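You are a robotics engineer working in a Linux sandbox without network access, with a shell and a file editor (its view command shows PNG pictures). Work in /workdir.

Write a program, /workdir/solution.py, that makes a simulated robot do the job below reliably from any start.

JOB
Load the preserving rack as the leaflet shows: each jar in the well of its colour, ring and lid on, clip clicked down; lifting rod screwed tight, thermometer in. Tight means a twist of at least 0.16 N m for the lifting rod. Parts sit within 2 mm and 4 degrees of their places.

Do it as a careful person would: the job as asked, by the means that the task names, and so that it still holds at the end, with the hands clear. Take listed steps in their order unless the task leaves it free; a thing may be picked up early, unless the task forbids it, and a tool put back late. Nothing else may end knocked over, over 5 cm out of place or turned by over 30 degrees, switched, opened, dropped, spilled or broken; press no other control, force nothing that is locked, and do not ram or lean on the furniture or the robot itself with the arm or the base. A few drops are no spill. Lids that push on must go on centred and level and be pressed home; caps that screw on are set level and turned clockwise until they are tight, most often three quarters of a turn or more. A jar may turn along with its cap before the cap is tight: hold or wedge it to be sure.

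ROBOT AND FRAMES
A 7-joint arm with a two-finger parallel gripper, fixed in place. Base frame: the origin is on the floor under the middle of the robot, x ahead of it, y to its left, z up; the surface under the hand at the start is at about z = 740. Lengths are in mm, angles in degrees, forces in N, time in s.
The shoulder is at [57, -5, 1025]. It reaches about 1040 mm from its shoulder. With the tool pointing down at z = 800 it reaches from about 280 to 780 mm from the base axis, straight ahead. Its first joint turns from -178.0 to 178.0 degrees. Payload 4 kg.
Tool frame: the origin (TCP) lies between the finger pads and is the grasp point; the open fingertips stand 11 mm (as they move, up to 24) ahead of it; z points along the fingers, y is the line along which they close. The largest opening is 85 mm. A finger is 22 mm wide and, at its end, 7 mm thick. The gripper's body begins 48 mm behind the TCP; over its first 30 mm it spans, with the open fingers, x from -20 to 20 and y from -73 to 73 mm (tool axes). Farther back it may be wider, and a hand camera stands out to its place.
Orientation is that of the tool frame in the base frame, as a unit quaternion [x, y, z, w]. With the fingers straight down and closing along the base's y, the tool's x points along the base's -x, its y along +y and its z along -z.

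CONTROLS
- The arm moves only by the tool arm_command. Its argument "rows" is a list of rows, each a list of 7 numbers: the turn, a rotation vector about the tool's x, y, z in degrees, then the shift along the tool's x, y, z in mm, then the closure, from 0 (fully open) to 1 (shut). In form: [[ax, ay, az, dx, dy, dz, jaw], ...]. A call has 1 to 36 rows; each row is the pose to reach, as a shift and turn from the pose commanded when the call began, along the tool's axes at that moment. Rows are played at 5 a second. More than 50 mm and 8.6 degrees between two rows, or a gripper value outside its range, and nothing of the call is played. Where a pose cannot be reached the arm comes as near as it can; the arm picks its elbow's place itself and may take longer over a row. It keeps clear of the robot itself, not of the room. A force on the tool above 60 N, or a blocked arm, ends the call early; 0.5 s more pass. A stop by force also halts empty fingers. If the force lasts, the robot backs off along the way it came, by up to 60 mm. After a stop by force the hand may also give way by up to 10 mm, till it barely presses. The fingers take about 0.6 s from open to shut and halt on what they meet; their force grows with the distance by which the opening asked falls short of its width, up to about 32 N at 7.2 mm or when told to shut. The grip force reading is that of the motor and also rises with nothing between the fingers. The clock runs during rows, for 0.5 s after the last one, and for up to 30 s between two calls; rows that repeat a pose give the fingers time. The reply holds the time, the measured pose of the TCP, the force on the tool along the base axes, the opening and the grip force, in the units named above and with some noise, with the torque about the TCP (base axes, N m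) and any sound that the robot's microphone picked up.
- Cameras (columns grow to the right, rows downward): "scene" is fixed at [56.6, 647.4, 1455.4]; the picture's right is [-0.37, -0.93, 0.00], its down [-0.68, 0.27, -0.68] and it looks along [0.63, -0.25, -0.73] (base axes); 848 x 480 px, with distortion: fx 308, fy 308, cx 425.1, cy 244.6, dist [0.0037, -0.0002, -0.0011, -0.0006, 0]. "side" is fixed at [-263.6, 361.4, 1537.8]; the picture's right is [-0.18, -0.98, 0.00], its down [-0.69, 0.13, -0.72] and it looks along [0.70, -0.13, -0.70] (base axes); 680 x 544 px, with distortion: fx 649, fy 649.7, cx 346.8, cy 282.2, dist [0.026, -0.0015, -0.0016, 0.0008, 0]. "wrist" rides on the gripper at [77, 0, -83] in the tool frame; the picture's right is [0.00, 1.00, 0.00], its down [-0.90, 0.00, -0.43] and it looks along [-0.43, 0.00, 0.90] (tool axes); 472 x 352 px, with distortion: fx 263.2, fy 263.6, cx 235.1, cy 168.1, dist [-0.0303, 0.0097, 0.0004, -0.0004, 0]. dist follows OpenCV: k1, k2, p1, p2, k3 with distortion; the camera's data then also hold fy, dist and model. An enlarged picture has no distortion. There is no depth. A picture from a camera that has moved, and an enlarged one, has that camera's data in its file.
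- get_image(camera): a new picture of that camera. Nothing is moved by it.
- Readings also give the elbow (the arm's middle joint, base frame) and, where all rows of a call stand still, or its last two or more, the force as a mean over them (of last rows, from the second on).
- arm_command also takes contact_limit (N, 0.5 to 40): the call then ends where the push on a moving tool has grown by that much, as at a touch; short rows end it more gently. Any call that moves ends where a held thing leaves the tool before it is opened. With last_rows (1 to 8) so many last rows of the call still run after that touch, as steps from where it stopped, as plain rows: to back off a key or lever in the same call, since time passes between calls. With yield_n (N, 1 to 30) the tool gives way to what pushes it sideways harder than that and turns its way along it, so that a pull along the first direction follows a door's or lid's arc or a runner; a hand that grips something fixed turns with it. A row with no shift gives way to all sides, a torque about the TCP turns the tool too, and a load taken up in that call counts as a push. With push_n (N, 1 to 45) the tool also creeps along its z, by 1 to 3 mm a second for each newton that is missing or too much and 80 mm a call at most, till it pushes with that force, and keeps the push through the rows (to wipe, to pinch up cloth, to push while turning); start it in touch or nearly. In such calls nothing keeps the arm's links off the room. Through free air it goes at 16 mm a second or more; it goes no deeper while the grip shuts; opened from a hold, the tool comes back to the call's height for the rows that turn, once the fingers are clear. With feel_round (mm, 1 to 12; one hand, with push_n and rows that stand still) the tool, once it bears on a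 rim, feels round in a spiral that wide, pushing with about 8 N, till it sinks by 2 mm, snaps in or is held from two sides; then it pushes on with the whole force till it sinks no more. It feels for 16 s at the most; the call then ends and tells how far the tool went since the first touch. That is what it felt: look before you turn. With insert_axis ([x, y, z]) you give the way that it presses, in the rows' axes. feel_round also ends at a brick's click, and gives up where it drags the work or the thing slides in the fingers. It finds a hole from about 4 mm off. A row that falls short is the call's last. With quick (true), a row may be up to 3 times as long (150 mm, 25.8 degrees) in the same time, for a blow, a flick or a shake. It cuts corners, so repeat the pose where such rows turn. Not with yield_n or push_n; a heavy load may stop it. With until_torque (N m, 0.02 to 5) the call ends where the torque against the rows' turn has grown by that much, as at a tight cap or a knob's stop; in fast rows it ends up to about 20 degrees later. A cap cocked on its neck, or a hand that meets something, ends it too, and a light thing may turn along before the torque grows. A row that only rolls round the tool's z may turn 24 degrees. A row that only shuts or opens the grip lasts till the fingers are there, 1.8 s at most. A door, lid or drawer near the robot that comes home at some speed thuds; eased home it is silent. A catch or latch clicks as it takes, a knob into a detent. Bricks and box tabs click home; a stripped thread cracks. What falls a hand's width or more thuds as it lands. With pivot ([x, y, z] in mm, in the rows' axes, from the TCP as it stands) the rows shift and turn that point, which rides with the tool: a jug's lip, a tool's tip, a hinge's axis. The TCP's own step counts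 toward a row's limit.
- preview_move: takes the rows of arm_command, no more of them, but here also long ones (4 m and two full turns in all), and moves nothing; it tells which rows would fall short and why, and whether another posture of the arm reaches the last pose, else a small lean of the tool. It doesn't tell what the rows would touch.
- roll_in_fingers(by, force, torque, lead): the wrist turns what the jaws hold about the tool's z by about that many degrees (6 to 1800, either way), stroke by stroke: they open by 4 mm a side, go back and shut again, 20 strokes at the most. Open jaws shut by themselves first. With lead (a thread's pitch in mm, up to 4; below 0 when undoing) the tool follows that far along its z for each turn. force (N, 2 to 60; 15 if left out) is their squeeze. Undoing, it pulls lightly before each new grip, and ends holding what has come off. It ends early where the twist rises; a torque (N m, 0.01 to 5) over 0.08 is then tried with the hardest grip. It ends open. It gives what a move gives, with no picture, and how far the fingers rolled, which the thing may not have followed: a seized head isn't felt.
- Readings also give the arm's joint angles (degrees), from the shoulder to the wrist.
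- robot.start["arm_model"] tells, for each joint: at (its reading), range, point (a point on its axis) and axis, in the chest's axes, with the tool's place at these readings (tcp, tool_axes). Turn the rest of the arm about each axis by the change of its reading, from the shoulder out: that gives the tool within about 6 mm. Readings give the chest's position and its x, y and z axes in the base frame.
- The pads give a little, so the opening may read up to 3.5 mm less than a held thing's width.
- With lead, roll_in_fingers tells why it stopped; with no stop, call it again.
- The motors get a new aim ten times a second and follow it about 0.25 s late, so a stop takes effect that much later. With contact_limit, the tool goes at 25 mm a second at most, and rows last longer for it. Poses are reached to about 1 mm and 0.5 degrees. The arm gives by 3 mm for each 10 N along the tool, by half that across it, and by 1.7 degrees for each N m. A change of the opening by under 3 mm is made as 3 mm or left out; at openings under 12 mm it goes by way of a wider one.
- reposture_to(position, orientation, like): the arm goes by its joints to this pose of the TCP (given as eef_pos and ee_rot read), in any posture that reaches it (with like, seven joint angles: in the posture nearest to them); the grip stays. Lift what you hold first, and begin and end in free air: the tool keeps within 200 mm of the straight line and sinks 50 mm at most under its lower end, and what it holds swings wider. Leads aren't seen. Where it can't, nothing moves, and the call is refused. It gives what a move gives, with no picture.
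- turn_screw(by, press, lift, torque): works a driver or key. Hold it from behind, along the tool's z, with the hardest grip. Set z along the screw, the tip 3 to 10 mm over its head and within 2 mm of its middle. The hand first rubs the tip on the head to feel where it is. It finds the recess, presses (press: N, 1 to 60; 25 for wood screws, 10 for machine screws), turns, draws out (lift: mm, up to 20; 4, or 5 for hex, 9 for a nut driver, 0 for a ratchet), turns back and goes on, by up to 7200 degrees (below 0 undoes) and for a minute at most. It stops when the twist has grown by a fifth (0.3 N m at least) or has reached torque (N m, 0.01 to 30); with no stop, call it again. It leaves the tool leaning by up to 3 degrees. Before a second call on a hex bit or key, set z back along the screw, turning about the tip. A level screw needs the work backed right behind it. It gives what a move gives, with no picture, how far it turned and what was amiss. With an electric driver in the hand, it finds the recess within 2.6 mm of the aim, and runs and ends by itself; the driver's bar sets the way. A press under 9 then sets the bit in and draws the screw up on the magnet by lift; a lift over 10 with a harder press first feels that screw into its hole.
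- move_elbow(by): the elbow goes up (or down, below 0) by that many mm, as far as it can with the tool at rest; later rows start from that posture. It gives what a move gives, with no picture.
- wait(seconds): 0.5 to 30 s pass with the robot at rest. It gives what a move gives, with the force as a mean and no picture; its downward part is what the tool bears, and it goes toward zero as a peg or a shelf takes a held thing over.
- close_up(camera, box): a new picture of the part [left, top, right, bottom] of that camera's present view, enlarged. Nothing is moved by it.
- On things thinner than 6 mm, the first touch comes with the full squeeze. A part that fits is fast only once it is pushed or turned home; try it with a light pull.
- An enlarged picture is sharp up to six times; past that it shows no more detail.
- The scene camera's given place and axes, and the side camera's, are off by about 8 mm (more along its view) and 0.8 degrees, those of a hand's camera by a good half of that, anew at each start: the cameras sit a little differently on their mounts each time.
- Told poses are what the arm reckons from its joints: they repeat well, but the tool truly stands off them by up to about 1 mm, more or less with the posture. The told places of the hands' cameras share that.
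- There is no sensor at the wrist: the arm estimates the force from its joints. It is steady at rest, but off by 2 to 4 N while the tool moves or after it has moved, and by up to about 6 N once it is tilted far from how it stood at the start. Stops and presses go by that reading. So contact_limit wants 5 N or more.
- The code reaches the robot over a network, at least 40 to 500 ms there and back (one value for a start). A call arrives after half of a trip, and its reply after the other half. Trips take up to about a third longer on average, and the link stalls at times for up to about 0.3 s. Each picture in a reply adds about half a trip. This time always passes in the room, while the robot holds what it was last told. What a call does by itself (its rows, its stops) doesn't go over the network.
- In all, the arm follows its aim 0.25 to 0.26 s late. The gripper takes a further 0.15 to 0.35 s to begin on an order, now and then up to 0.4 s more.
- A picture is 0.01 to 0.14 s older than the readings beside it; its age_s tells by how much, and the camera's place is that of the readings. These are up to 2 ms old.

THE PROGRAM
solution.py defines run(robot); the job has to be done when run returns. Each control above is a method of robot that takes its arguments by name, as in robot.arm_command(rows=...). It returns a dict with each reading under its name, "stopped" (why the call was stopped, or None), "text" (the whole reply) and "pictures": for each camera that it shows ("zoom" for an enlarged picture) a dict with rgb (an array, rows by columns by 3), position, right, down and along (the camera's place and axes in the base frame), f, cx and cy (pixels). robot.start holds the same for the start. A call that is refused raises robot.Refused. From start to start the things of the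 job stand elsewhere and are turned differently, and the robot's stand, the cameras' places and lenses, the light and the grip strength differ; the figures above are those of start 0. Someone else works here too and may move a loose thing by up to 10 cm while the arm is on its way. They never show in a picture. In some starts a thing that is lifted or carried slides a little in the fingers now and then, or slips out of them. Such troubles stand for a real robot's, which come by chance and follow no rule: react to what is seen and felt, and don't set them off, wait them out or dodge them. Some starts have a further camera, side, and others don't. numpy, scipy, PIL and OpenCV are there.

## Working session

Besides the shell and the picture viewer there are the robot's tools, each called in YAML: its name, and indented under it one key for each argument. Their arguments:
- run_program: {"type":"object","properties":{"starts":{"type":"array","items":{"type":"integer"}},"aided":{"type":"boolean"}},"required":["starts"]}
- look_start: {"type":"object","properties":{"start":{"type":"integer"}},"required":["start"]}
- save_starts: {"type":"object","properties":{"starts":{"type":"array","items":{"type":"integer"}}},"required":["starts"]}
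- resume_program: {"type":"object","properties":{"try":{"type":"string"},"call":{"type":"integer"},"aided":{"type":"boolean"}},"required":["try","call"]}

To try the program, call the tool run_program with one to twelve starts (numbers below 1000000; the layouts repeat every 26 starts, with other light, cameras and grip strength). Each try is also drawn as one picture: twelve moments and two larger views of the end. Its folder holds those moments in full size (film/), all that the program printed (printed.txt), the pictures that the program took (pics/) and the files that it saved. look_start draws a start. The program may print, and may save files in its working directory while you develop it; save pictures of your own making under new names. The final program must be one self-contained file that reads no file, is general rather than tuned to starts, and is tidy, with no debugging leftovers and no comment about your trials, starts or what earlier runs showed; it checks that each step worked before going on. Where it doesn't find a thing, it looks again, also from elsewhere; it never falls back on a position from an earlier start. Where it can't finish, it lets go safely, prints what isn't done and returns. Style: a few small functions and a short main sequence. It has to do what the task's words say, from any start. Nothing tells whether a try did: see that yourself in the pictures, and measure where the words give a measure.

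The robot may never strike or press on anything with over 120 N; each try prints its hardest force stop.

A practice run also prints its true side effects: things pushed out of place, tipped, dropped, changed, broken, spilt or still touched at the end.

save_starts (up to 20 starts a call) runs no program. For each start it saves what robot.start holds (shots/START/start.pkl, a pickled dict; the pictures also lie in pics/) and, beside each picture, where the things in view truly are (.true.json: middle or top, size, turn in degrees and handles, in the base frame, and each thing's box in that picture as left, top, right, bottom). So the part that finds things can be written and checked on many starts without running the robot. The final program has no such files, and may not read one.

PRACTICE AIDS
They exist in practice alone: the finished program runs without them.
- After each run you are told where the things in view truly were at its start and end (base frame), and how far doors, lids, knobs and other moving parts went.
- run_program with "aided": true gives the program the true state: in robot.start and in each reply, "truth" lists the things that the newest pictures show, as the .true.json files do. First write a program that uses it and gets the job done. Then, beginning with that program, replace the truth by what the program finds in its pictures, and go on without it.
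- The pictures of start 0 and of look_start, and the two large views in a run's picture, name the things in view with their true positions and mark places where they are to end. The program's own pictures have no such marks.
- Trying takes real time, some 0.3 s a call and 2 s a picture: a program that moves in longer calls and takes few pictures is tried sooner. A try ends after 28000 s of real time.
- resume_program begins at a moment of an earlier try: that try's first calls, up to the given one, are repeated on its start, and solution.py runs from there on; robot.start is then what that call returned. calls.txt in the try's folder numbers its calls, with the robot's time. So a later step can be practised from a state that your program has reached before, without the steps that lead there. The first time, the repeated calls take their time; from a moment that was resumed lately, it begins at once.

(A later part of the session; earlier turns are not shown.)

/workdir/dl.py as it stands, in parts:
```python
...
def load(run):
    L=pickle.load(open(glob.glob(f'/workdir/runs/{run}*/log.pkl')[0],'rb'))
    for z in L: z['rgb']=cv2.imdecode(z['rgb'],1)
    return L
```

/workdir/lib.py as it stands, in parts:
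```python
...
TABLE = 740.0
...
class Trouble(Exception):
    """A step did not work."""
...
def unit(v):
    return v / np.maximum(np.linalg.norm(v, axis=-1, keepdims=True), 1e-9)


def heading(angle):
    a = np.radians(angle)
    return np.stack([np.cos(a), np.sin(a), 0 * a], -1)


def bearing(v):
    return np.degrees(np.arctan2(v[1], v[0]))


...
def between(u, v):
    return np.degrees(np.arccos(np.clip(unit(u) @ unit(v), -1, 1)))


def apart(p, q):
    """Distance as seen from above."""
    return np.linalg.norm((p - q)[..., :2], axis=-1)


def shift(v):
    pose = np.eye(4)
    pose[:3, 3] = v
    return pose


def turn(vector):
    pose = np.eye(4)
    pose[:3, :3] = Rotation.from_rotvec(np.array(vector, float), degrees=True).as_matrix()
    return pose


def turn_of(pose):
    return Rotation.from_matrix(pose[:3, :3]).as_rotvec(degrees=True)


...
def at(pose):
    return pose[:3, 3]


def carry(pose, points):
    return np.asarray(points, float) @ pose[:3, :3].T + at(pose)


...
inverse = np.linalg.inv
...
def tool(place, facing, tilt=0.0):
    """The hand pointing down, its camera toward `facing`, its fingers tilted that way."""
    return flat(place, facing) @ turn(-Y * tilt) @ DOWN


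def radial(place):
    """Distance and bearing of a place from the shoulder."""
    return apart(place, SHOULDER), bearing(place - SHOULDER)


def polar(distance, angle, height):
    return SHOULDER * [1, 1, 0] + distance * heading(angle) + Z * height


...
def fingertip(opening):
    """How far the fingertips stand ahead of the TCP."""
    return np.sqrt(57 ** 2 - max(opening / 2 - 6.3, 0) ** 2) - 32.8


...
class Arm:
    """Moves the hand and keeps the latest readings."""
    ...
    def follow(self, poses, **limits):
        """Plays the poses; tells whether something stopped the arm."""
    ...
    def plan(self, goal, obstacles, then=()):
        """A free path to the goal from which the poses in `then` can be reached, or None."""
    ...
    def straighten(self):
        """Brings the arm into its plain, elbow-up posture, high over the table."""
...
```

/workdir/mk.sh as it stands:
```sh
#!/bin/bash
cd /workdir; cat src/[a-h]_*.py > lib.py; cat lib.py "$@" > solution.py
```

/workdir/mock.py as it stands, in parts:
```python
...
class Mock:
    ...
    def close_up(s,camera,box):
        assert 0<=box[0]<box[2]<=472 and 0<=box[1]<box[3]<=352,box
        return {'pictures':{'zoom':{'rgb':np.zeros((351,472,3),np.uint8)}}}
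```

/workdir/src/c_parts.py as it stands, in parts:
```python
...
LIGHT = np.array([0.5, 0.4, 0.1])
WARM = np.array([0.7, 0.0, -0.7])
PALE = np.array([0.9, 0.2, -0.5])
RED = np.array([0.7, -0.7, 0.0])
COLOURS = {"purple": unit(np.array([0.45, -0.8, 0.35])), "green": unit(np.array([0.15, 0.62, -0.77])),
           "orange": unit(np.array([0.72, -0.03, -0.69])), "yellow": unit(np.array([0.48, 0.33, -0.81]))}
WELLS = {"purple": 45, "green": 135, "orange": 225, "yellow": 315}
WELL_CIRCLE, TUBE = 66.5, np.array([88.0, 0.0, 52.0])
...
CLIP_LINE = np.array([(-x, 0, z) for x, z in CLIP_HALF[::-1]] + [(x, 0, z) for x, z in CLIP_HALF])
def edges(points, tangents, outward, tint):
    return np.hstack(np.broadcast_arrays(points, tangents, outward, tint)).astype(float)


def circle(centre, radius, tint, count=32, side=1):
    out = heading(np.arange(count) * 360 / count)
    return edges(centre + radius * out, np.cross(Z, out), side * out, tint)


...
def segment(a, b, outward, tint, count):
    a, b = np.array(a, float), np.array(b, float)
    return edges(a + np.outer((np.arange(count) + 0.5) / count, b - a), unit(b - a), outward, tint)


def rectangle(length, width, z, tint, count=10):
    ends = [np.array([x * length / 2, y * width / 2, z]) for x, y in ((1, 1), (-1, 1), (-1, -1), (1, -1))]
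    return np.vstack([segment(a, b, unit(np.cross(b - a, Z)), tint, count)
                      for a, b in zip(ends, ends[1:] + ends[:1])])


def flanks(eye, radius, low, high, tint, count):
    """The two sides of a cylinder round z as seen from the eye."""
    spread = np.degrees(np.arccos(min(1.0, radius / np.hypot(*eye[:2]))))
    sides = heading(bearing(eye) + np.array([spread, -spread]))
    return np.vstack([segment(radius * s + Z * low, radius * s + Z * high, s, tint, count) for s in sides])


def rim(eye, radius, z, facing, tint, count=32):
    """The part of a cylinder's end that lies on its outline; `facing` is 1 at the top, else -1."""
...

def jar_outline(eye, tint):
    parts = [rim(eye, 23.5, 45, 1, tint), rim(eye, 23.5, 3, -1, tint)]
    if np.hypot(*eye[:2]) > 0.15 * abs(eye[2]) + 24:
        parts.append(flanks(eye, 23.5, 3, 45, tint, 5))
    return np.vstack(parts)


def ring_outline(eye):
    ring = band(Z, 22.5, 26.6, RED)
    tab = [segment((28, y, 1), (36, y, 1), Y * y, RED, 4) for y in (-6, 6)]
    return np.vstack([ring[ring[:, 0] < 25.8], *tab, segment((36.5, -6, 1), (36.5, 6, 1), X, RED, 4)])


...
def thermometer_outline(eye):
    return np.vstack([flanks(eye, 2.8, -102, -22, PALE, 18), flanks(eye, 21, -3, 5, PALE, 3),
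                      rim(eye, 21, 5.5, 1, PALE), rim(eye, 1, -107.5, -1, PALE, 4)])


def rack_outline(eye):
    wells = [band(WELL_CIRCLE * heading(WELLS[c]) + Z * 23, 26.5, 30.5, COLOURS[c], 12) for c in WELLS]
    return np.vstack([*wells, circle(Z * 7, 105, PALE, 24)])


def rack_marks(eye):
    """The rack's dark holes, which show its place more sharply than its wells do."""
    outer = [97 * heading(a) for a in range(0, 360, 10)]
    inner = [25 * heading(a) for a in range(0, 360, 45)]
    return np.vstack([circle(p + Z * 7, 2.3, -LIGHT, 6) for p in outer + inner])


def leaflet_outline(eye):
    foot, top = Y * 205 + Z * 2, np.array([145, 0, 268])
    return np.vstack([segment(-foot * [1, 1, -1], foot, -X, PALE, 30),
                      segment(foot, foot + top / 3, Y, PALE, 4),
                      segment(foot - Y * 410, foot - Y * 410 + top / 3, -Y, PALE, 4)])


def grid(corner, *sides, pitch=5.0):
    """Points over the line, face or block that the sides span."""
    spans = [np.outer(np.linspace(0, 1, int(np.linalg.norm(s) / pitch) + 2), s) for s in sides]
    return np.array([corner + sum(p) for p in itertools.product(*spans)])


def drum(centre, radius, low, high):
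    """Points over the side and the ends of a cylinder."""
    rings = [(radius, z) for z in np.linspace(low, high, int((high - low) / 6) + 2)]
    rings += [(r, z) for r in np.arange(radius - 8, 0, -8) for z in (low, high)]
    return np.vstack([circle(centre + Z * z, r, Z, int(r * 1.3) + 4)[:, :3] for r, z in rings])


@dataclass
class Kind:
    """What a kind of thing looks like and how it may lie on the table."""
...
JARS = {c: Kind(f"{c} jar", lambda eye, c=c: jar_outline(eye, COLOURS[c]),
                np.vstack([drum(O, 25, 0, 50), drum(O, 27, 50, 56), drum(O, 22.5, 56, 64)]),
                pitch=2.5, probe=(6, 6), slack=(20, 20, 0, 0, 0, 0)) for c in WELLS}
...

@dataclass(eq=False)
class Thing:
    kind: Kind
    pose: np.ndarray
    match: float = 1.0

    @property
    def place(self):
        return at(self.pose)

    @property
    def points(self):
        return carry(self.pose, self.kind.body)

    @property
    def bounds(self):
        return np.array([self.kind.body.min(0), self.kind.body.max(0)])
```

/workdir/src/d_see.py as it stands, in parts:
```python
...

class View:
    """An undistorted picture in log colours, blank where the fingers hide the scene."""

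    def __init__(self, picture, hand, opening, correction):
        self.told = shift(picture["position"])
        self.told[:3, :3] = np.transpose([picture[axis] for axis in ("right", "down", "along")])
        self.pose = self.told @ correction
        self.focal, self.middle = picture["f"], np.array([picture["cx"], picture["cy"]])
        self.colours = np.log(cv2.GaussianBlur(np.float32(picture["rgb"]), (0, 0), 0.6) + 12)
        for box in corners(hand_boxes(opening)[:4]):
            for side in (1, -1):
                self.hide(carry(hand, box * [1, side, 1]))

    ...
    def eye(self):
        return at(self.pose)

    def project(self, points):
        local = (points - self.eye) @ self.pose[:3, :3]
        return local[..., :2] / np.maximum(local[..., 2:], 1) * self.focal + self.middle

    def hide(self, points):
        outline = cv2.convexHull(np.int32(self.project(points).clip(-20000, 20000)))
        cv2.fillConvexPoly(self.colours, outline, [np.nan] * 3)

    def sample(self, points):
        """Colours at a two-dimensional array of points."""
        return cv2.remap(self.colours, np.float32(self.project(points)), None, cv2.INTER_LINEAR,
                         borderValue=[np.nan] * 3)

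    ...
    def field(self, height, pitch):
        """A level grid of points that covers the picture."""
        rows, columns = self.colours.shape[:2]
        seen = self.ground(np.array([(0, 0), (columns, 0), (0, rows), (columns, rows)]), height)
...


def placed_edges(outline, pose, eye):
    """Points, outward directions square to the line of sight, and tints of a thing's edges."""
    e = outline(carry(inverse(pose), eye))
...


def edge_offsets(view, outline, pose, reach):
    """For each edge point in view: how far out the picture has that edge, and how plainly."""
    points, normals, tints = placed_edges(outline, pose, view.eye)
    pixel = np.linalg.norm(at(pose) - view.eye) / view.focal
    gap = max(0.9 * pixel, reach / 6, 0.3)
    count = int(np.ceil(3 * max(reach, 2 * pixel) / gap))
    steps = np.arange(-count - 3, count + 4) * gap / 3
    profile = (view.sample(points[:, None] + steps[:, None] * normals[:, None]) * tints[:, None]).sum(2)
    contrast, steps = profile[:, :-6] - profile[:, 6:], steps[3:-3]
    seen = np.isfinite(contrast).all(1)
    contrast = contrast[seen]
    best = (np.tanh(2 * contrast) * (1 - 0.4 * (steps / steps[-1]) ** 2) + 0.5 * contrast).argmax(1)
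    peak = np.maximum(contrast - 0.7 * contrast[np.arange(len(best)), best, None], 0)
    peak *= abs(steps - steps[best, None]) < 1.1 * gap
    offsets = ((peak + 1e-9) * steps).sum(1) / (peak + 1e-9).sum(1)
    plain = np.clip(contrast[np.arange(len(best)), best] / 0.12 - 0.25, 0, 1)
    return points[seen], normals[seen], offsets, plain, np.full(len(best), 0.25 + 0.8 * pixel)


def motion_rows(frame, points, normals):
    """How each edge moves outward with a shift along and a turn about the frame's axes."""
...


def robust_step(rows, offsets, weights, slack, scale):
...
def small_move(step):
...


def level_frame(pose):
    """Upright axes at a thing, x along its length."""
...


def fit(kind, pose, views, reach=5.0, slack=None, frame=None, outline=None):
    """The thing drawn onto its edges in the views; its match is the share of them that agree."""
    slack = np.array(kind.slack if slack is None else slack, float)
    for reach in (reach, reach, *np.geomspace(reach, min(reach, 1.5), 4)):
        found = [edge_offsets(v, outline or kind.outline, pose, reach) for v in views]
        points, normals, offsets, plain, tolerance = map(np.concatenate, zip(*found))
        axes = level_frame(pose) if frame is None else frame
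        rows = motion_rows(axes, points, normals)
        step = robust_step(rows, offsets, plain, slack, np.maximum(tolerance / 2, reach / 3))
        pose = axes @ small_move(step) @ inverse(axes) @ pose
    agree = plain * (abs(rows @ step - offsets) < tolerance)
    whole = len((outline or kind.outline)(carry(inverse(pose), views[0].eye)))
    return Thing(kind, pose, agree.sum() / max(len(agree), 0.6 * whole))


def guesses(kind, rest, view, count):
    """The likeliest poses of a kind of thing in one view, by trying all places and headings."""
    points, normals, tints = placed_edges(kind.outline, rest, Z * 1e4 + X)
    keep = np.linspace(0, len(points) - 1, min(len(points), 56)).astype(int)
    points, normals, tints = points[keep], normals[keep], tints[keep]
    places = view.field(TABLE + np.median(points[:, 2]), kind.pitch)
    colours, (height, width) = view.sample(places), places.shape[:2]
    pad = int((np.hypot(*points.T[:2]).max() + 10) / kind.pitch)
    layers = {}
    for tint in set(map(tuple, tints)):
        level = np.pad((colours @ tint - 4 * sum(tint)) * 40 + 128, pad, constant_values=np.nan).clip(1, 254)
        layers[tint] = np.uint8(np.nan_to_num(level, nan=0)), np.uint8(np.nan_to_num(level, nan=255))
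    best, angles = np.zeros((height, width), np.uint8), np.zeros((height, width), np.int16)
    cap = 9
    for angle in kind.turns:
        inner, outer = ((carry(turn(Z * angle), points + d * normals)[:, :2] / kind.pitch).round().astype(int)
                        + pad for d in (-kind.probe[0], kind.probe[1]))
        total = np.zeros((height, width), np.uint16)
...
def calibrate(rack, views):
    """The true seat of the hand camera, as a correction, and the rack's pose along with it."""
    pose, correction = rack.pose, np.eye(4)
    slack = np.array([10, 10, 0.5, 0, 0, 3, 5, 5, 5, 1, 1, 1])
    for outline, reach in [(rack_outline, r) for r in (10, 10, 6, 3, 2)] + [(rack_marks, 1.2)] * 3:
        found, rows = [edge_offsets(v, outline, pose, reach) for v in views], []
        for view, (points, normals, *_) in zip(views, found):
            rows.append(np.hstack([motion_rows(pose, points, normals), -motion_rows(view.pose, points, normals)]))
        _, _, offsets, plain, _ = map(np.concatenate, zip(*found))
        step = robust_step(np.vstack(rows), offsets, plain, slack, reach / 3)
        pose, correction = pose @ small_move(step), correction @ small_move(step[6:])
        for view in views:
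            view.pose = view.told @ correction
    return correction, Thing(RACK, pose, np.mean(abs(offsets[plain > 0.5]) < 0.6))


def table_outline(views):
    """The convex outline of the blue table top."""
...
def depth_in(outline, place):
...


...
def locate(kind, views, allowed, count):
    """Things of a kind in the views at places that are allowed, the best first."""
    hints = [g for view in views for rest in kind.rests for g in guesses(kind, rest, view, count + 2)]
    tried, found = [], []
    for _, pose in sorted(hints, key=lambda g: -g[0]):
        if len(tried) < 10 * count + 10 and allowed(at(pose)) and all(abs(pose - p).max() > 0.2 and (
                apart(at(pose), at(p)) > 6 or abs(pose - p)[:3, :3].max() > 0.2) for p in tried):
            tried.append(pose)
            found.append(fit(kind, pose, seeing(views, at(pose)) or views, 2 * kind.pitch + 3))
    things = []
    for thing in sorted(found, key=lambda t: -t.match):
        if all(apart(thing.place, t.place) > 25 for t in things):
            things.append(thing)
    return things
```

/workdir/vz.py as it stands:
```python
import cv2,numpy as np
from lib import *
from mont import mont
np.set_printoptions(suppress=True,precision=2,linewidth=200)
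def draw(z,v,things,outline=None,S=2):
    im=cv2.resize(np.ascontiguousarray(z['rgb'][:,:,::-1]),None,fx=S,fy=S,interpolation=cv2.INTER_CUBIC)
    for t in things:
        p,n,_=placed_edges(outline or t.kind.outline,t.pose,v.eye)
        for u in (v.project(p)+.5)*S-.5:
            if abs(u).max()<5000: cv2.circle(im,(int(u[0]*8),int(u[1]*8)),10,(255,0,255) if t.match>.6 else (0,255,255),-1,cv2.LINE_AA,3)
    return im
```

```bash
cd /workdir; python - <<'E'
s=open('src/c_parts.py').read()
def rep(a,b):
    global s
    assert a in s,a
    s=s.replace(a,b)
rep('''COLOURS = {"purple": unit(np.array([0.45, -0.8, 0.35])), "green": unit(np.array([0.15, 0.62, -0.77])),
           "orange": unit(np.array([0.72, -0.03, -0.69])), "yellow": unit(np.array([0.48, 0.33, -0.81]))}''',
'''FOOD = np.array([0.6, -0.2, -0.4])
COLOURS = {"purple": np.array([0.6, -0.78, 0.18]), "green": np.array([0.25, 0.55, -0.8]),
           "orange": np.array([0.65, 0.11, -0.76]), "yellow": np.array([0.46, 0.35, -0.81])}''')
rep('''def jar_outline(eye, tint):
    parts = [rim(eye, 23.5, 45, 1, tint), rim(eye, 23.5, 3, -1, tint)]
    if np.hypot(*eye[:2]) > 0.15 * abs(eye[2]) + 24:
        parts.append(flanks(eye, 23.5, 3, 45, tint, 5))''','''def jar_outline(eye):
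    parts = [rim(eye, 24, 44, 1, FOOD), rim(eye, 24, 3, -1, FOOD)]
    if np.hypot(*eye[:2]) > 0.15 * abs(eye[2]) + 24:
        parts.append(flanks(eye, 24, 3, 44, FOOD, 5))''')
rep("+ Z * 23, 26.5, 30.5, COLOURS[c], 12)","+ Z * 18, 25.5, 31, COLOURS[c], 12)")
rep("outer = [97 * heading","outer = [97.1 * heading")
rep("circle(p + Z * 7, 2.3, -LIGHT, 6)","circle(p + Z * 7, 2, -LIGHT, 6)")
rep('''    foot, top = Y * 205 + Z * 2, np.array([145, 0, 268])
    return np.vstack([segment(-foot * [1, 1, -1], foot, -X, PALE, 30),
                      segment(foot, foot + top / 3, Y, PALE, 4),
                      segment(foot - Y * 410, foot - Y * 410 + top / 3, -Y, PALE, 4)])''',
'''    sides = [segment((0, 211 * s, 2), (20, 211 * s, 37), Y * s, PALE, 6) for s in (1, -1)]
    return np.vstack([segment((0, -211, 2), (0, 211, 2), -X, PALE, 30), *sides])''')
i=s.index('@dataclass\nclass Kind'); 
s=s[:i]+'''@dataclass(eq=False)
class Kind:
    """What a kind of thing looks like and how it may lie on the table."""
    name: str
    outline: callable
    body: np.ndarray
    rests: tuple = (np.eye(4),)
    turns: range = range(1)             # the headings that a search tries
    pitch: float = 1.0                  # the search's grid
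    probe: tuple = (1.5, 2.0)           # how far inside and outside of an edge it compares
    vivid: bool = False                 # strongly coloured, or else grey
    slack: tuple = (20, 20, 0, 0, 0, 10)  # how freely a fit shifts and turns it
    twins: range = range(1)             # turns about its z that leave it the same


O = np.zeros(3)
ROUND = range(0, 360, 15)
STICK = dict(turns=range(0, 360, 3), pitch=1.5, probe=(2.7, 3), slack=(20, 20, 4, 0, 4, 10), twins=ROUND)
PLANK = dict(turns=range(0, 180, 4), pitch=3.0, probe=(5, 6), vivid=True)
JAR = Kind("jar", jar_outline, np.vstack([drum(O, 25, 0, 50), drum(O, 27, 50, 56), drum(O, 22.5, 56, 64)]),
           pitch=2.5, probe=(6, 7), vivid=True, slack=(20, 20, 0, 0, 0, 0), twins=ROUND)
RING = Kind("ring", ring_outline, np.vstack([circle(Z, 26.6, Z)[:, :3], grid(X * 27 - Y * 6, X * 9.5, Y * 12)]),
            (shift(Z * 15), np.eye(4)), range(0, 360, 10), 1.25, vivid=True)
LID = Kind("lid", lid_outline, drum(O, 27, 0, 12), slack=(20, 20, 0, 0, 0, 0), twins=ROUND)
CLIP = Kind("clip", clip_outline,
            np.vstack([grid(a - Y * 8, b - a, Y * 16, pitch=6) for a, b in zip(CLIP_LINE, CLIP_LINE[1:])]),
            (shift(Z * 8) @ turn(X * 90), shift(Z * 19)), range(0, 360, 4), probe=(0.6, 2.2),
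            twins=range(0, 360, 180))
ROD = Kind("lifting rod", rod_outline, np.vstack([drum(O, 4, -127, -14), drum(O, 15.5, -14, 14)]),
           (shift(Z * 15.8) @ turn(Y * 84.5),), **STICK)
THERMOMETER = Kind("thermometer", thermometer_outline, np.vstack([drum(O, 3, -107.5, -6), drum(O, 21, -6, 6)]),
                   (shift(Z * 21) @ turn(Y * 80),), **STICK)
RACK = Kind("rack", rack_outline,
            np.vstack([drum(O, 105, 6, 7), drum(O, 10.5, 7, 26), drum(TUBE * [1, 1, 0], 7, 7, 52)]
                      + [circle(WELL_CIRCLE * heading(a) + Z * 23, 30, Z)[:, :3] for a in WELLS.values()]),
            turns=range(0, 360, 4), pitch=2.0, probe=(2.5, 4), vivid=True)
BOARD = Kind("ring board", lambda eye: rectangle(192, 152, 3, WARM),
             np.vstack([grid(np.array([-96, -76, 6]), X * 192, Y * 152, pitch=8)]
                       + [grid(np.array([-98, y, 15]), X * 196) for y in (-60, -35, 35, 60)]), **PLANK)
STAND = Kind("stand", lambda eye: rectangle(140, 80, 3, WARM),
             np.vstack([grid(np.array([-70, -40, 6]), X * 140, Y * 80), drum(X * 30, 16, 6, 40),
                        drum(-X * 30, 16, 6, 40)]), **PLANK)
LEAFLET = Kind("leaflet", leaflet_outline,
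               np.vstack([grid(-Y * 212, Y * 424, np.array([152, 0, 274]), pitch=9),
                          grid(-Y * 212 + Z * 3, Y * 424, X * 165, pitch=12)]),
               turns=range(-90, 120, 2), pitch=4.0, probe=(5, 8))


@dataclass(eq=False)
class Thing:
    kind: Kind
    pose: np.ndarray
    match: float = 1.0                  # the share of its edges that the pictures bear out
    views: list = field(default_factory=list)
    colour: str = ""
    seated: bool = False

    @property
    def place(self):
        return at(self.pose)

    @property
    def points(self):
        return carry(self.pose, self.kind.body)

    @property
    def bounds(self):
        return np.array([self.kind.body.min(0), self.kind.body.max(0)])
'''
open('src/c_parts.py','w').write(s)

s=open('src/d_see.py').read()
rep('''class View:''','''def camera_pose(picture):
    pose = shift(picture["position"])
    pose[:3, :3] = np.transpose([picture[axis] for axis in ("right", "down", "along")])
    return pose


class View:''')
rep('''        self.told = shift(picture["position"])
        self.told[:3, :3] = np.transpose([picture[axis] for axis in ("right", "down", "along")])
''','''        self.told = camera_pose(picture)
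''')
rep('''"""For each edge point in view: how far out the picture has that edge, and how plainly."""''','''"""For each edge point in view: how far out the picture has it, how plainly, and a pixel's size."""''')
rep("np.full(len(best), 0.25 + 0.8 * pixel)","np.full(len(best), pixel)")
i=s.index('def fit('); j=s.index('def guesses')
s=s[:i]+'''def fit(kind, pose, views, reach=5.0, slack=None, frame=None, outline=None):
    """The thing drawn onto its edges in the views. Blur may swell the edges by about a pixel."""
    slack, outline = np.r_[kind.slack if slack is None else slack, 0.5], outline or kind.outline
    for reach in (reach, reach, *np.geomspace(reach, min(reach, 1.5), 4)):
        found = [edge_offsets(view, outline, pose, reach) for view in views]
        points, normals, offsets, plain, pixel = map(np.concatenate, zip(*found))
        axes = level_frame(pose) if frame is None else frame
        rows, tolerance = np.c_[motion_rows(axes, points, normals), pixel], 0.4 + 0.7 * pixel
        step = robust_step(rows, offsets, plain, slack, np.maximum(tolerance / 2, reach / 3))
        pose = axes @ small_move(step) @ inverse(axes) @ pose
    agree = plain * (abs(rows @ step - offsets) < tolerance)
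    whole = len(outline(carry(inverse(pose), views[0].eye)))
    return Thing(kind, pose, agree.sum() / max(len(agree), 0.7 * whole), views)


def chroma(thing):
    """The hue and its strength just inside the thing's edges."""
    samples = []
    for view in thing.views:
        points, normals, _ = placed_edges(thing.kind.outline, thing.pose, view.eye)
        samples.append(view.sample((points - thing.kind.probe[0] * normals)[None])[0])
    samples = np.vstack(samples)
    samples = samples[np.isfinite(samples).all(1)]
    return samples - samples.mean(1, keepdims=True) if len(samples) else np.zeros((1, 3))


def has_its_colour(thing):
    strength = np.median(np.linalg.norm(chroma(thing), axis=1))
    return strength > 0.3 if thing.kind.vivid else strength < 0.35


'''+s[j:]
rep("slack = np.array([10, 10, 0.5, 0, 0, 3,","slack = np.array([10, 10, 0, 0, 0, 3,")
rep('''        if all(apart(thing.place, t.place) > 25 for t in things):''','''        if allowed(thing.place) and has_its_colour(thing) and all(apart(thing.place, t.place) > 25 for t in things):''')
open('src/d_see.py','w').write(s)
E
cat > src/e_bench.py <<'E'


# ---------------------------------------------------------------- the workplace

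STOCK = {BOARD: 1, STAND: 1, JAR: 4, RING: 4, LID: 4, ROD: 1, THERMOMETER: 1, CLIP: 4}
SURE = 0.5                              # the match from which a thing counts as seen
SIGHT = 14.5                            # the camera's clearest line of sight, from the tool's z


class Bench:
    """The arm, its camera, and what is known of the things on the table."""

    def __init__(self, robot):
        self.arm = Arm(robot)
        self.lens = robot.start["pictures"]["wrist"]
        self.mount = inverse(self.arm.pose) @ camera_pose(self.lens)
        self.correction = np.eye(4)
        self.things = []
        self.table = None
        self.lost = None

    def of(self, kind):
        return [t for t in self.things if t.kind is kind]

    def loose(self, kind):
        return [t for t in self.of(kind) if not t.seated]

    @property
    def rack(self):
        return self.of(RACK)[0].pose

    def obstacles(self, *but):
        return np.vstack([np.empty((0, 3))] + [t.points for t in self.things if t not in but])

    def picture(self, points, margin=10):
        """An enlarged wrist picture that takes in the points."""
        local = carry(inverse(self.arm.pose @ self.mount @ self.correction), points)
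        pixels = local[:, :2] / local[:, 2:].clip(30) * self.lens["f"] + [self.lens["cx"], self.lens["cy"]]
        size = np.array(self.lens["rgb"].shape[1::-1])
        margin = margin * self.lens["f"] / local[:, 2].clip(30).mean()
        low = (pixels.min(0) - margin).clip(0, size - 60)
        high = (pixels.max(0) + margin).clip(low + 60, size)
        reply = self.arm.robot.close_up(camera="wrist", box=[int(v) for v in (*low, *high)])
        return View(reply["pictures"]["zoom"], self.arm.pose, self.arm.width, self.correction)

    def look(self, place, radius, distance=410, side=0.0, slant=None, offset=O):
        """Moves the camera over a place and takes a picture; none where it can't get there."""
        reach, angle = radial(place + offset)
        slant = np.clip((reach - 620) / 14, 0, 35) if slant is None else slant
        pose = tool(O, angle + side, slant + SIGHT)
        sight = heading(angle + side) * np.sin(np.radians(slant)) - Z * np.cos(np.radians(slant))
        goal = shift(place + offset - distance * sight - at(pose @ self.mount)) @ pose
        path = self.arm.plan(goal, self.obstacles())
        if path is None or self.arm.follow(path):
            return []
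        return [self.picture(circle(place, radius, Z)[:, :3], 0)]

    def on_table(self, place):
        """Whether a loose thing could be there."""
        x, y, _ = carry(inverse(self.of(LEAFLET)[0].pose), place)
        return depth_in(self.table, place) > 0 and not (x > 0 and abs(y) < 205)


def sweep(bench):
    """Close views that cover the table within the arm's reach."""
    views = []
    for i, reach in enumerate((330, 510, 690, 860)):
        for angle in np.arange(-90, 120, np.degrees(200 / reach))[::(-1) ** i]:
            if depth_in(bench.table, polar(reach, angle, TABLE)) > 10:
                views += bench.look(polar(reach, angle, TABLE), 175)
    return views


def find_rack(bench, views):
    """Finds the rack and the leaflet, and sets the camera true by the rack."""
    for kind, depth in ((RACK, 80), (LEAFLET, 100)):
        found = locate(kind, views, lambda p: depth_in(bench.table, p) > depth, 1)
        if not found or found[0].match < 0.4:
            raise Trouble(f"the {kind.name} was not found")
        bench.things.append(found[0])
    rack = bench.of(RACK)[0]
    middle, across = rack.place + Z * 10, heading(radial(rack.place)[1] + 90)
    close = [v for s in (-150, 150) for v in bench.look(middle, 110, 330, offset=across * s)]
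    for distance, side, slant in ((300, 90, 10), (230, 120, -SIGHT), (230, 0, -SIGHT), (230, -120, -SIGHT),
                                  (300, -90, 10)):
        close += bench.look(middle, 110, distance, side, slant)
    bench.correction, measured = calibrate(rack, close)
    if measured.match < 0.7:
        raise Trouble("the rack was not seen clearly")
    rack.pose = measured.pose
    for view in views:
        view.pose = view.told @ bench.correction
    leaflet = bench.of(LEAFLET)[0]
    leaflet.pose = fit(LEAFLET, leaflet.pose, views, 10).pose


def add_things(bench, kind, views):
    """Adds what the views show of a kind's missing things."""
    def is_new(place):
        return bench.on_table(place) and all(
            apart(place, t.place) > (25 if t.kind is kind else 0) for t in bench.things)

    missing = STOCK[kind] - len(bench.of(kind))
    found = [t for t in locate(kind, views, is_new, missing) if t.match > SURE][:missing]
    bench.things += found
    if kind is JAR:
        name_jars(bench)


def name_jars(bench):
    """Gives the jars without a name the colours that are left, by their hues."""
    jars = [jar for jar in bench.of(JAR) if not jar.colour]
    left = [c for c in COLOURS if c not in [jar.colour for jar in bench.of(JAR)]]
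    hues = [np.median(chroma(jar), 0) for jar in jars]
    best = min(itertools.permutations(left, len(jars)),
               key=lambda names: sum(between(h, COLOURS[n]) ** 2 for h, n in zip(hues, names)))
    for jar, name in zip(jars, best):
        jar.colour = name


def survey(bench):
    """Finds the table and everything on it."""
    bench.arm.straighten()
    angles = sorted(range(-60, 101, 40), reverse=bool(radial(at(bench.arm.pose))[1] > 20))
    wide = [v for a in angles for v in bench.look(polar(660, a, TABLE), 600, 455, slant=20)]
    bench.table = table_outline(wide)
    views = sweep(bench)
    bench.table = table_outline(wide + views)
    find_rack(bench, views)
    for view in views:
        view.hide(bench.of(LEAFLET)[0].points)
    for kind in STOCK:
        add_things(bench, kind, views)
E
cat > src/x_dev.py <<'E'


# ================================================================ development wrapper
import pickle, time, traceback
np.set_printoptions(suppress=True, precision=1, linewidth=200)
LOG, PICS, T0 = [], [], time.time()
CALLS = [0]
def out(*a):
    with open('log.txt', 'a') as f: print(f'[{CALLS[0]}]', *a, file=f)
def ps(pose):
    return f"{at(pose).round(1)} yaw {bearing(pose[:3,0] if abs(pose[2,0])<.9 else pose[:3,2]):.1f} tilt {between(pose[:3,2],Z):.1f}"
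_view = View.__init__
def view_init(self, picture, hand, opening, correction):
    _view(self, picture, hand, opening, correction); self.n = len(PICS)
    z = {k: v for k, v in picture.items() if k != 'rgb'}
    z.update(rgb=cv2.imencode('.png', picture['rgb'])[1], tool=hand, width=opening, correction=correction, call=CALLS[0], name=traceback.extract_stack()[-3].name, fits=[], truth=TRUTH[0]); PICS.append(z)
View.__init__ = view_init
TRUTH = [None]
class Spy:
    def __init__(s, r): s.r = r; s.start = r.start; s.Refused = r.Refused
    def __getattr__(s, n):
        def f(**k):
            CALLS[0] += 1
            r = getattr(s.r, n)(**k)
            if 'truth' in r: TRUTH[0] = r['truth']
            ex = ' | '.join(l for l in r['text'].split('\n') if not l.startswith(('time_s','eef_pos','ee_rot','force:','moment','width','gripper_force','joint','elbow','chest','truth','mean force','stopped','stops so','no fault')))
            if n == 'preview_move':
                if 'fall short' in ex: out('   preview', ex[ex.find('('):][:150])
            elif n != 'close_up' and (r.get('stopped') or ex or n != 'arm_command' or VERBOSE):
                st = (r.get('stopped') or '').replace('the force on the tool changed by as much as was asked', 'TOUCH').split('; the commanded')[0]
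                out('  ', n[:4], r.get('eef_pos'), 'F', r.get('force'), 'w', r.get('width'), st, ex[:200], r.get('joint angles') if n != 'arm_command' else '')
            return r
        return f
VERBOSE = False
def true_near(kind, p):
    name = kind.name.split()[-1]
    c = [t for t in TRUTH[0] or [] if t['name'].endswith(name)]
    if not c: return ''
    t = min(c, key=lambda t: apart(np.array(t['centre']), p))
    return f"TRUE {t['centre']} yaw {t['yaw']} tilt {t['tilt']} z {t['foot_top_z']}" if apart(np.array(t['centre']), p) < 80 else ''
def report(bench):
    out('correction', at(bench.correction), turn_of(bench.correction).round(2).tolist())
    for t in bench.things: out(' ', t.colour, t.kind.name, ps(t.pose), f'm {t.match:.2f} v{len(t.views)}', true_near(t.kind, t.place)[:26])
def dump(bench):
    pickle.dump(PICS, open('log.pkl', 'wb'))
    pickle.dump(state(bench), open('state.pkl', 'wb'))
def state(bench):
    return dict(correction=bench.correction, table=bench.table, mount=bench.mount, lens={k: bench.lens[k] for k in ('f', 'cx', 'cy')}, things=[(t.kind.name, t.pose, t.colour, t.seated) for t in bench.things], call=CALLS[0])
E
cat > src/x_survey.py <<'E'
def run(robot):
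    bench = Bench(Spy(robot))
    try:
        survey(bench)
    except Trouble as e: print('TROUBLE', e)
    finally:
        report(bench); dump(bench); out('real', time.time() - T0)
E
./mk.sh src/x_dev.py src/x_survey.py; cat > t1.py <<'E'
from vz import *; from dl import *; import time, lib
L=load('017'); V=[View(z,z['tool'],z['width'],np.eye(4)) for z in L]
sub=lambda n:[v for v,z in zip(V,L) if z['name']==n]
b=Bench.__new__(Bench); b.things=[]; b.table=table_outline(sub('wide')+sub('tile')); cal=iter(sub('cal')); b.look=lambda *a,**k:[v for v in [next(cal,None)] if v]
views=sub('tile'); find_rack(b,views); print(at(b.correction),turn_of(b.correction))
for v in views: v.hide(b.of(LEAFLET)[0].points)
ol=lib.locate
def loc(kind,views,allowed,n):
    t=time.time(); f=ol(kind,views,allowed,n); print(kind.name,[(*x.place.round(1).tolist(),round(float(x.match),2),round(float(np.median(np.linalg.norm(chroma(x),axis=1))),2)) for x in f[:n+2]],round(time.time()-t,1)); return f
lib.locate=loc
for k in STOCK: add_things(b,k,views)
print([(t.colour,t.place) for t in b.of(JAR)],b.of(LEAFLET)[0].place)
E
python t1.py
```

```text
[-3.91 -1.09 -0.96] [ 0.34  0.42 -0.62]
ring board [(399.0, 480.1, 740.0, 0.99, 0.52), (398.3, 508.4, 740.0, 0.59, 0.47)] 0.6
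stand [(846.3, 152.7, 740.0, 0.98, 0.56), (354.2, 473.4, 740.0, 0.52, 0.49), (443.6, 444.0, 740.0, 0.5, 0.53)] 0.7
jar [(511.7, 361.0, 740.0, 0.99, 0.86), (190.9, 494.1, 740.0, 0.93, 0.72), (394.2, 546.4, 740.0, 0.57, 0.77), (332.1, 487.9, 740.0, 0.53, 0.63), (233.5, 346.5, 740.0, 0.44, 0.45), (800.1, 173.3, 740.0, 0.3, 0.6)] 0.6
ring [(459.9, 479.8, 755.0, 0.95, 1.06), (331.8, 487.3, 755.0, 0.95, 1.0), (398.4, 419.4, 755.0, 0.93, 1.0), (393.3, 547.3, 755.0, 0.93, 1.1), (499.9, 194.5, 755.0, 0.32, 0.78)] 3.3
lid [(738.4, 27.6, 740.0, 0.95, 0.05), (633.4, 224.8, 740.0, 0.95, 0.06), (558.4, -19.8, 740.0, 0.91, 0.05), (625.9, -79.2, 740.0, 0.89, 0.05), (370.8, 191.8, 740.0, 0.5, 0.12), (531.9, 80.4, 740.0, 0.33, 0.15)] 0.5
lifting rod [(722.1, 127.1, 756.2, 0.91, 0.06), (935.7, 167.5, 756.6, 0.67, 0.1), (839.9, 234.8, 742.7, 0.65, 0.08)] 3.4
thermometer [(949.7, 157.7, 758.4, 0.86, 0.06), (611.0, 92.1, 746.5, 0.68, 0.04), (583.6, 82.5, 745.3, 0.65, 0.04)] 3.4
clip [(851.5, 11.4, 748.0, 0.99, 0.02), (726.4, -150.1, 748.0, 0.99, 0.02), (531.1, 74.1, 748.0, 0.96, 0.03), (604.9, 36.5, 748.0, 0.95, 0.02), (338.0, 181.1, 759.0, 0.38, 0.16), (529.5, 224.9, 759.0, 0.37, 0.07)] 9.7
[('purple', array([511.73, 361.01, 740.  ])), ('green', array([190.86, 494.09, 740.  ])), ('orange', array([394.23, 546.39, 740.  ])), ('yellow', array([332.11, 487.89, 740.  ]))] [657.56 389.17 740.  ]
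```

```bash
cd /workdir; cat > ed.py <<'E'
class F:
    def __init__(s,n): s.n='/workdir/src/'+n; s.s=open(s.n).read()
    def rep(s,a,b):
        assert s.s.count(a)==1,(s.s.count(a),a); s.s=s.s.replace(a,b); s.save(); return s
    def cut(s,a,b,new):
        i=s.s.index(a); j=s.s.index(b,i+1) if b else len(s.s); s.s=s.s[:i]+new+s.s[j:]; s.save(); return s
    def save(s): open(s.n,'w').write(s.s)
E
python - <<'E'
from ed import F
f=F('c_parts.py')
f.rep('FOOD = np.array([0.6, -0.2, -0.4])\n','')
f.cut('def jar_outline','def ring_outline','''def jar_outline(eye, tint):
    parts = [rim(eye, 24, 44, 1, tint), rim(eye, 24, 3, -1, tint)]
    if np.hypot(*eye[:2]) > 0.15 * abs(eye[2]) + 24:
        parts.append(flanks(eye, 24, 3, 44, tint, 5))
    return np.vstack(parts)


''')
f.rep('''    tab = [segment((28, y, 1), (36, y, 1), Y * y, RED, 4) for y in (-6, 6)]
    return np.vstack([ring[ring[:, 0] < 25.8], *tab, segment((36.5, -6, 1), (36.5, 6, 1), X, RED, 4)])''',
'''    tab = [segment((28, y, 1), (36, y, 1), Y * y, 1.1 * RED, 4) for y in (-6, 6)]
    return np.vstack([ring[ring[:, 0] < 25.8], *tab, segment((36.5, -6, 1), (36.5, 6, 1), X, 1.1 * RED, 4)])''')
f.rep('''flanks(eye, 21, -3, 5, PALE, 3),
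                      rim(eye, 21, 5.5, 1, PALE), rim''','''flanks(eye, 21, -3, 5, WARM, 4),
                      rim(eye, 21, 5.5, 1, WARM), rim''')
f.rep('    vivid: bool = False                 # strongly coloured, or else grey\n','    colours: tuple = ("grey",)\n')
f.rep('probe=(5, 6), vivid=True)','probe=(5, 6), colours=("orange", "yellow"))')
f.cut('JAR = Kind','RING = Kind','''JARS = {c: Kind(f"{c} jar", lambda eye, c=c: jar_outline(eye, 0.7 * COLOURS[c] + 0.3 * WARM),
                np.vstack([drum(O, 25, 0, 50), drum(O, 27, 50, 56), drum(O, 22.5, 56, 64)]), pitch=2.5,
                probe=(7, 7), colours=(c,), slack=(20, 20, 0, 0, 0, 0), twins=ROUND) for c in WELLS}
''')
f.rep('1.25, vivid=True)','1.25, colours=("orange", "purple"))').rep('probe=(2.5, 4), vivid=True)','probe=(2.5, 4), colours=("grey", *COLOURS))')
f.rep('    colour: str = ""\n','')
f=F('d_see.py')
f.rep('''"""For each edge point in view: how far out the picture has it, how plainly, and a pixel's size."""''','''"""For each edge point in view: how far out and how plainly the picture has that edge."""''')
f.rep("np.full(len(best), pixel)","np.full(len(best), pixel), tints[seen, 0]")
f.rep("offsets, plain, pixel = map","offsets, plain, pixel, groups = map").rep("_, _, offsets, plain, _ = map","_, _, offsets, plain, *_ = map")
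f.cut("    whole = len(outline","def guesses",'''    names, counts = np.unique(outline(carry(inverse(pose), views[0].eye))[:, 9], return_counts=True)
    shares = [agree[groups == n].sum() / max((groups == n).sum(), 0.6 * c) for n, c in zip(names, counts)]
    return Thing(kind, pose, np.prod(shares) ** (1 / len(shares)), views)


def hue(thing):
    """The colour just inside the thing's edges, without its brightness."""
    samples = []
    for view in thing.views:
        points, normals, _ = placed_edges(thing.kind.outline, thing.pose, view.eye)
        samples += [c - c.mean() for c in view.sample((points - thing.kind.probe[0] * normals)[None])[0]]
    return np.nanmedian(samples, 0) if np.isfinite(samples).any() else O


def colour_name(thing):
    seen = hue(thing)
    return "grey" if np.linalg.norm(seen) < 0.24 else min(COLOURS, key=lambda c: between(seen, COLOURS[c]))


''')
f.rep("        if allowed(thing.place) and has_its_colour(thing) and all(apart(thing.place, t.place) > 25 for t in things):","""        if (allowed(thing.place) and all(apart(thing.place, t.place) > 25 for t in things)
                and colour_name(thing) in kind.colours):""")
f=F('e_bench.py')
f.rep("STOCK = {BOARD: 1, STAND: 1, JAR: 4, RING: 4, LID: 4, ROD: 1, THERMOMETER: 1, CLIP: 4}","STOCK = {**dict.fromkeys([BOARD, STAND, *JARS.values(), ROD, THERMOMETER], 1), RING: 4, LID: 4, CLIP: 4}")
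f.cut("    if kind is JAR:","def survey","\n\n")
f=F('x_dev.py').rep("t.colour, t.kind.name","t.kind.name").rep("t.pose, t.colour, t.seated","t.pose, t.seated")
E
./mk.sh src/x_dev.py src/x_survey.py; sed -i 's/np.median(np.linalg.norm(chroma(x),axis=1))/np.linalg.norm(hue(x))/; s/^print(\[(t.colour.*//' t1.py; cat >> t1.py <<'E'
z=L[3]; v=View(z,z['tool']@shift(Z*-900),85,b.correction); ims=[]
im=cv2.resize(np.ascontiguousarray((255*(z['rgb'][:,:,::-1]/255)**.6).astype(np.uint8)),None,fx=4,fy=4,interpolation=cv2.INTER_CUBIC)
t=fingertip(85)
for s in (1,-1):
  for P in [(x,s*y,zz) for x in (-11,11) for y in (42.5,49.5) for zz in (t,t-37.5)]:
    u=(v.project(carry(z['tool'],P))+.5)*4-.5; cv2.circle(im,(int(u[0]),int(u[1])),3,(255,0,255),-1)
cv2.imwrite('tmp/m.png',np.hstack([im[800:,100:750],im[800:,1150:1800]]))
E
python t1.py
```

```text
[-3.91 -1.09 -0.96] [ 0.34  0.42 -0.62]
ring board [(399.0, 480.1, 740.0, 0.99, 0.52), (398.3, 508.4, 740.0, 0.59, 0.47)] 0.6
stand [(846.3, 152.7, 740.0, 0.98, 0.55), (354.2, 473.4, 740.0, 0.52, 0.48), (443.6, 444.0, 740.0, 0.5, 0.53)] 0.7
purple jar [(598.7, 318.6, 740.0, 0.56, 0.26)] 0.3
green jar [(233.5, 346.2, 740.0, 0.75, 0.53)] 0.3
orange jar [(511.7, 361.0, 740.0, 0.98, 0.9), (478.9, 476.7, 740.0, 0.2, 0.58), (808.3, 211.6, 740.0, 0.18, 0.48)] 0.3
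yellow jar [(190.9, 493.9, 740.0, 0.95, 0.75)] 0.3
lifting rod [(722.1, 127.1, 756.2, 0.92, 0.05), (935.7, 167.5, 756.6, 0.69, 0.04), (839.9, 234.8, 742.7, 0.38, 0.05)] 4.5
thermometer [(949.7, 157.2, 761.3, 0.74, 0.06), (724.0, 128.0, 757.3, 0.36, 0.03), (595.0, 86.7, 744.9, 0.25, 0.03)] 3.8
ring [(331.8, 487.3, 755.0, 0.87, 1.01), (459.9, 479.9, 755.0, 0.86, 1.06), (393.3, 547.3, 755.0, 0.85, 1.09), (398.4, 419.4, 755.0, 0.81, 1.0), (502.1, 198.7, 755.0, 0.22, 0.83)] 3.0
lid [(738.4, 27.6, 740.0, 0.95, 0.05), (633.4, 224.8, 740.0, 0.95, 0.06), (558.4, -19.8, 740.0, 0.91, 0.05), (625.9, -79.2, 740.0, 0.89, 0.05), (370.8, 191.8, 740.0, 0.5, 0.12), (531.9, 80.4, 740.0, 0.33, 0.15)] 0.5
clip [(851.5, 11.4, 748.0, 0.99, 0.02), (726.4, -150.1, 748.0, 0.99, 0.01), (531.1, 74.1, 748.0, 0.96, 0.03), (604.9, 36.5, 748.0, 0.95, 0.01), (338.0, 181.1, 759.0, 0.38, 0.03), (529.5, 224.9, 759.0, 0.37, 0.06)] 9.8
```

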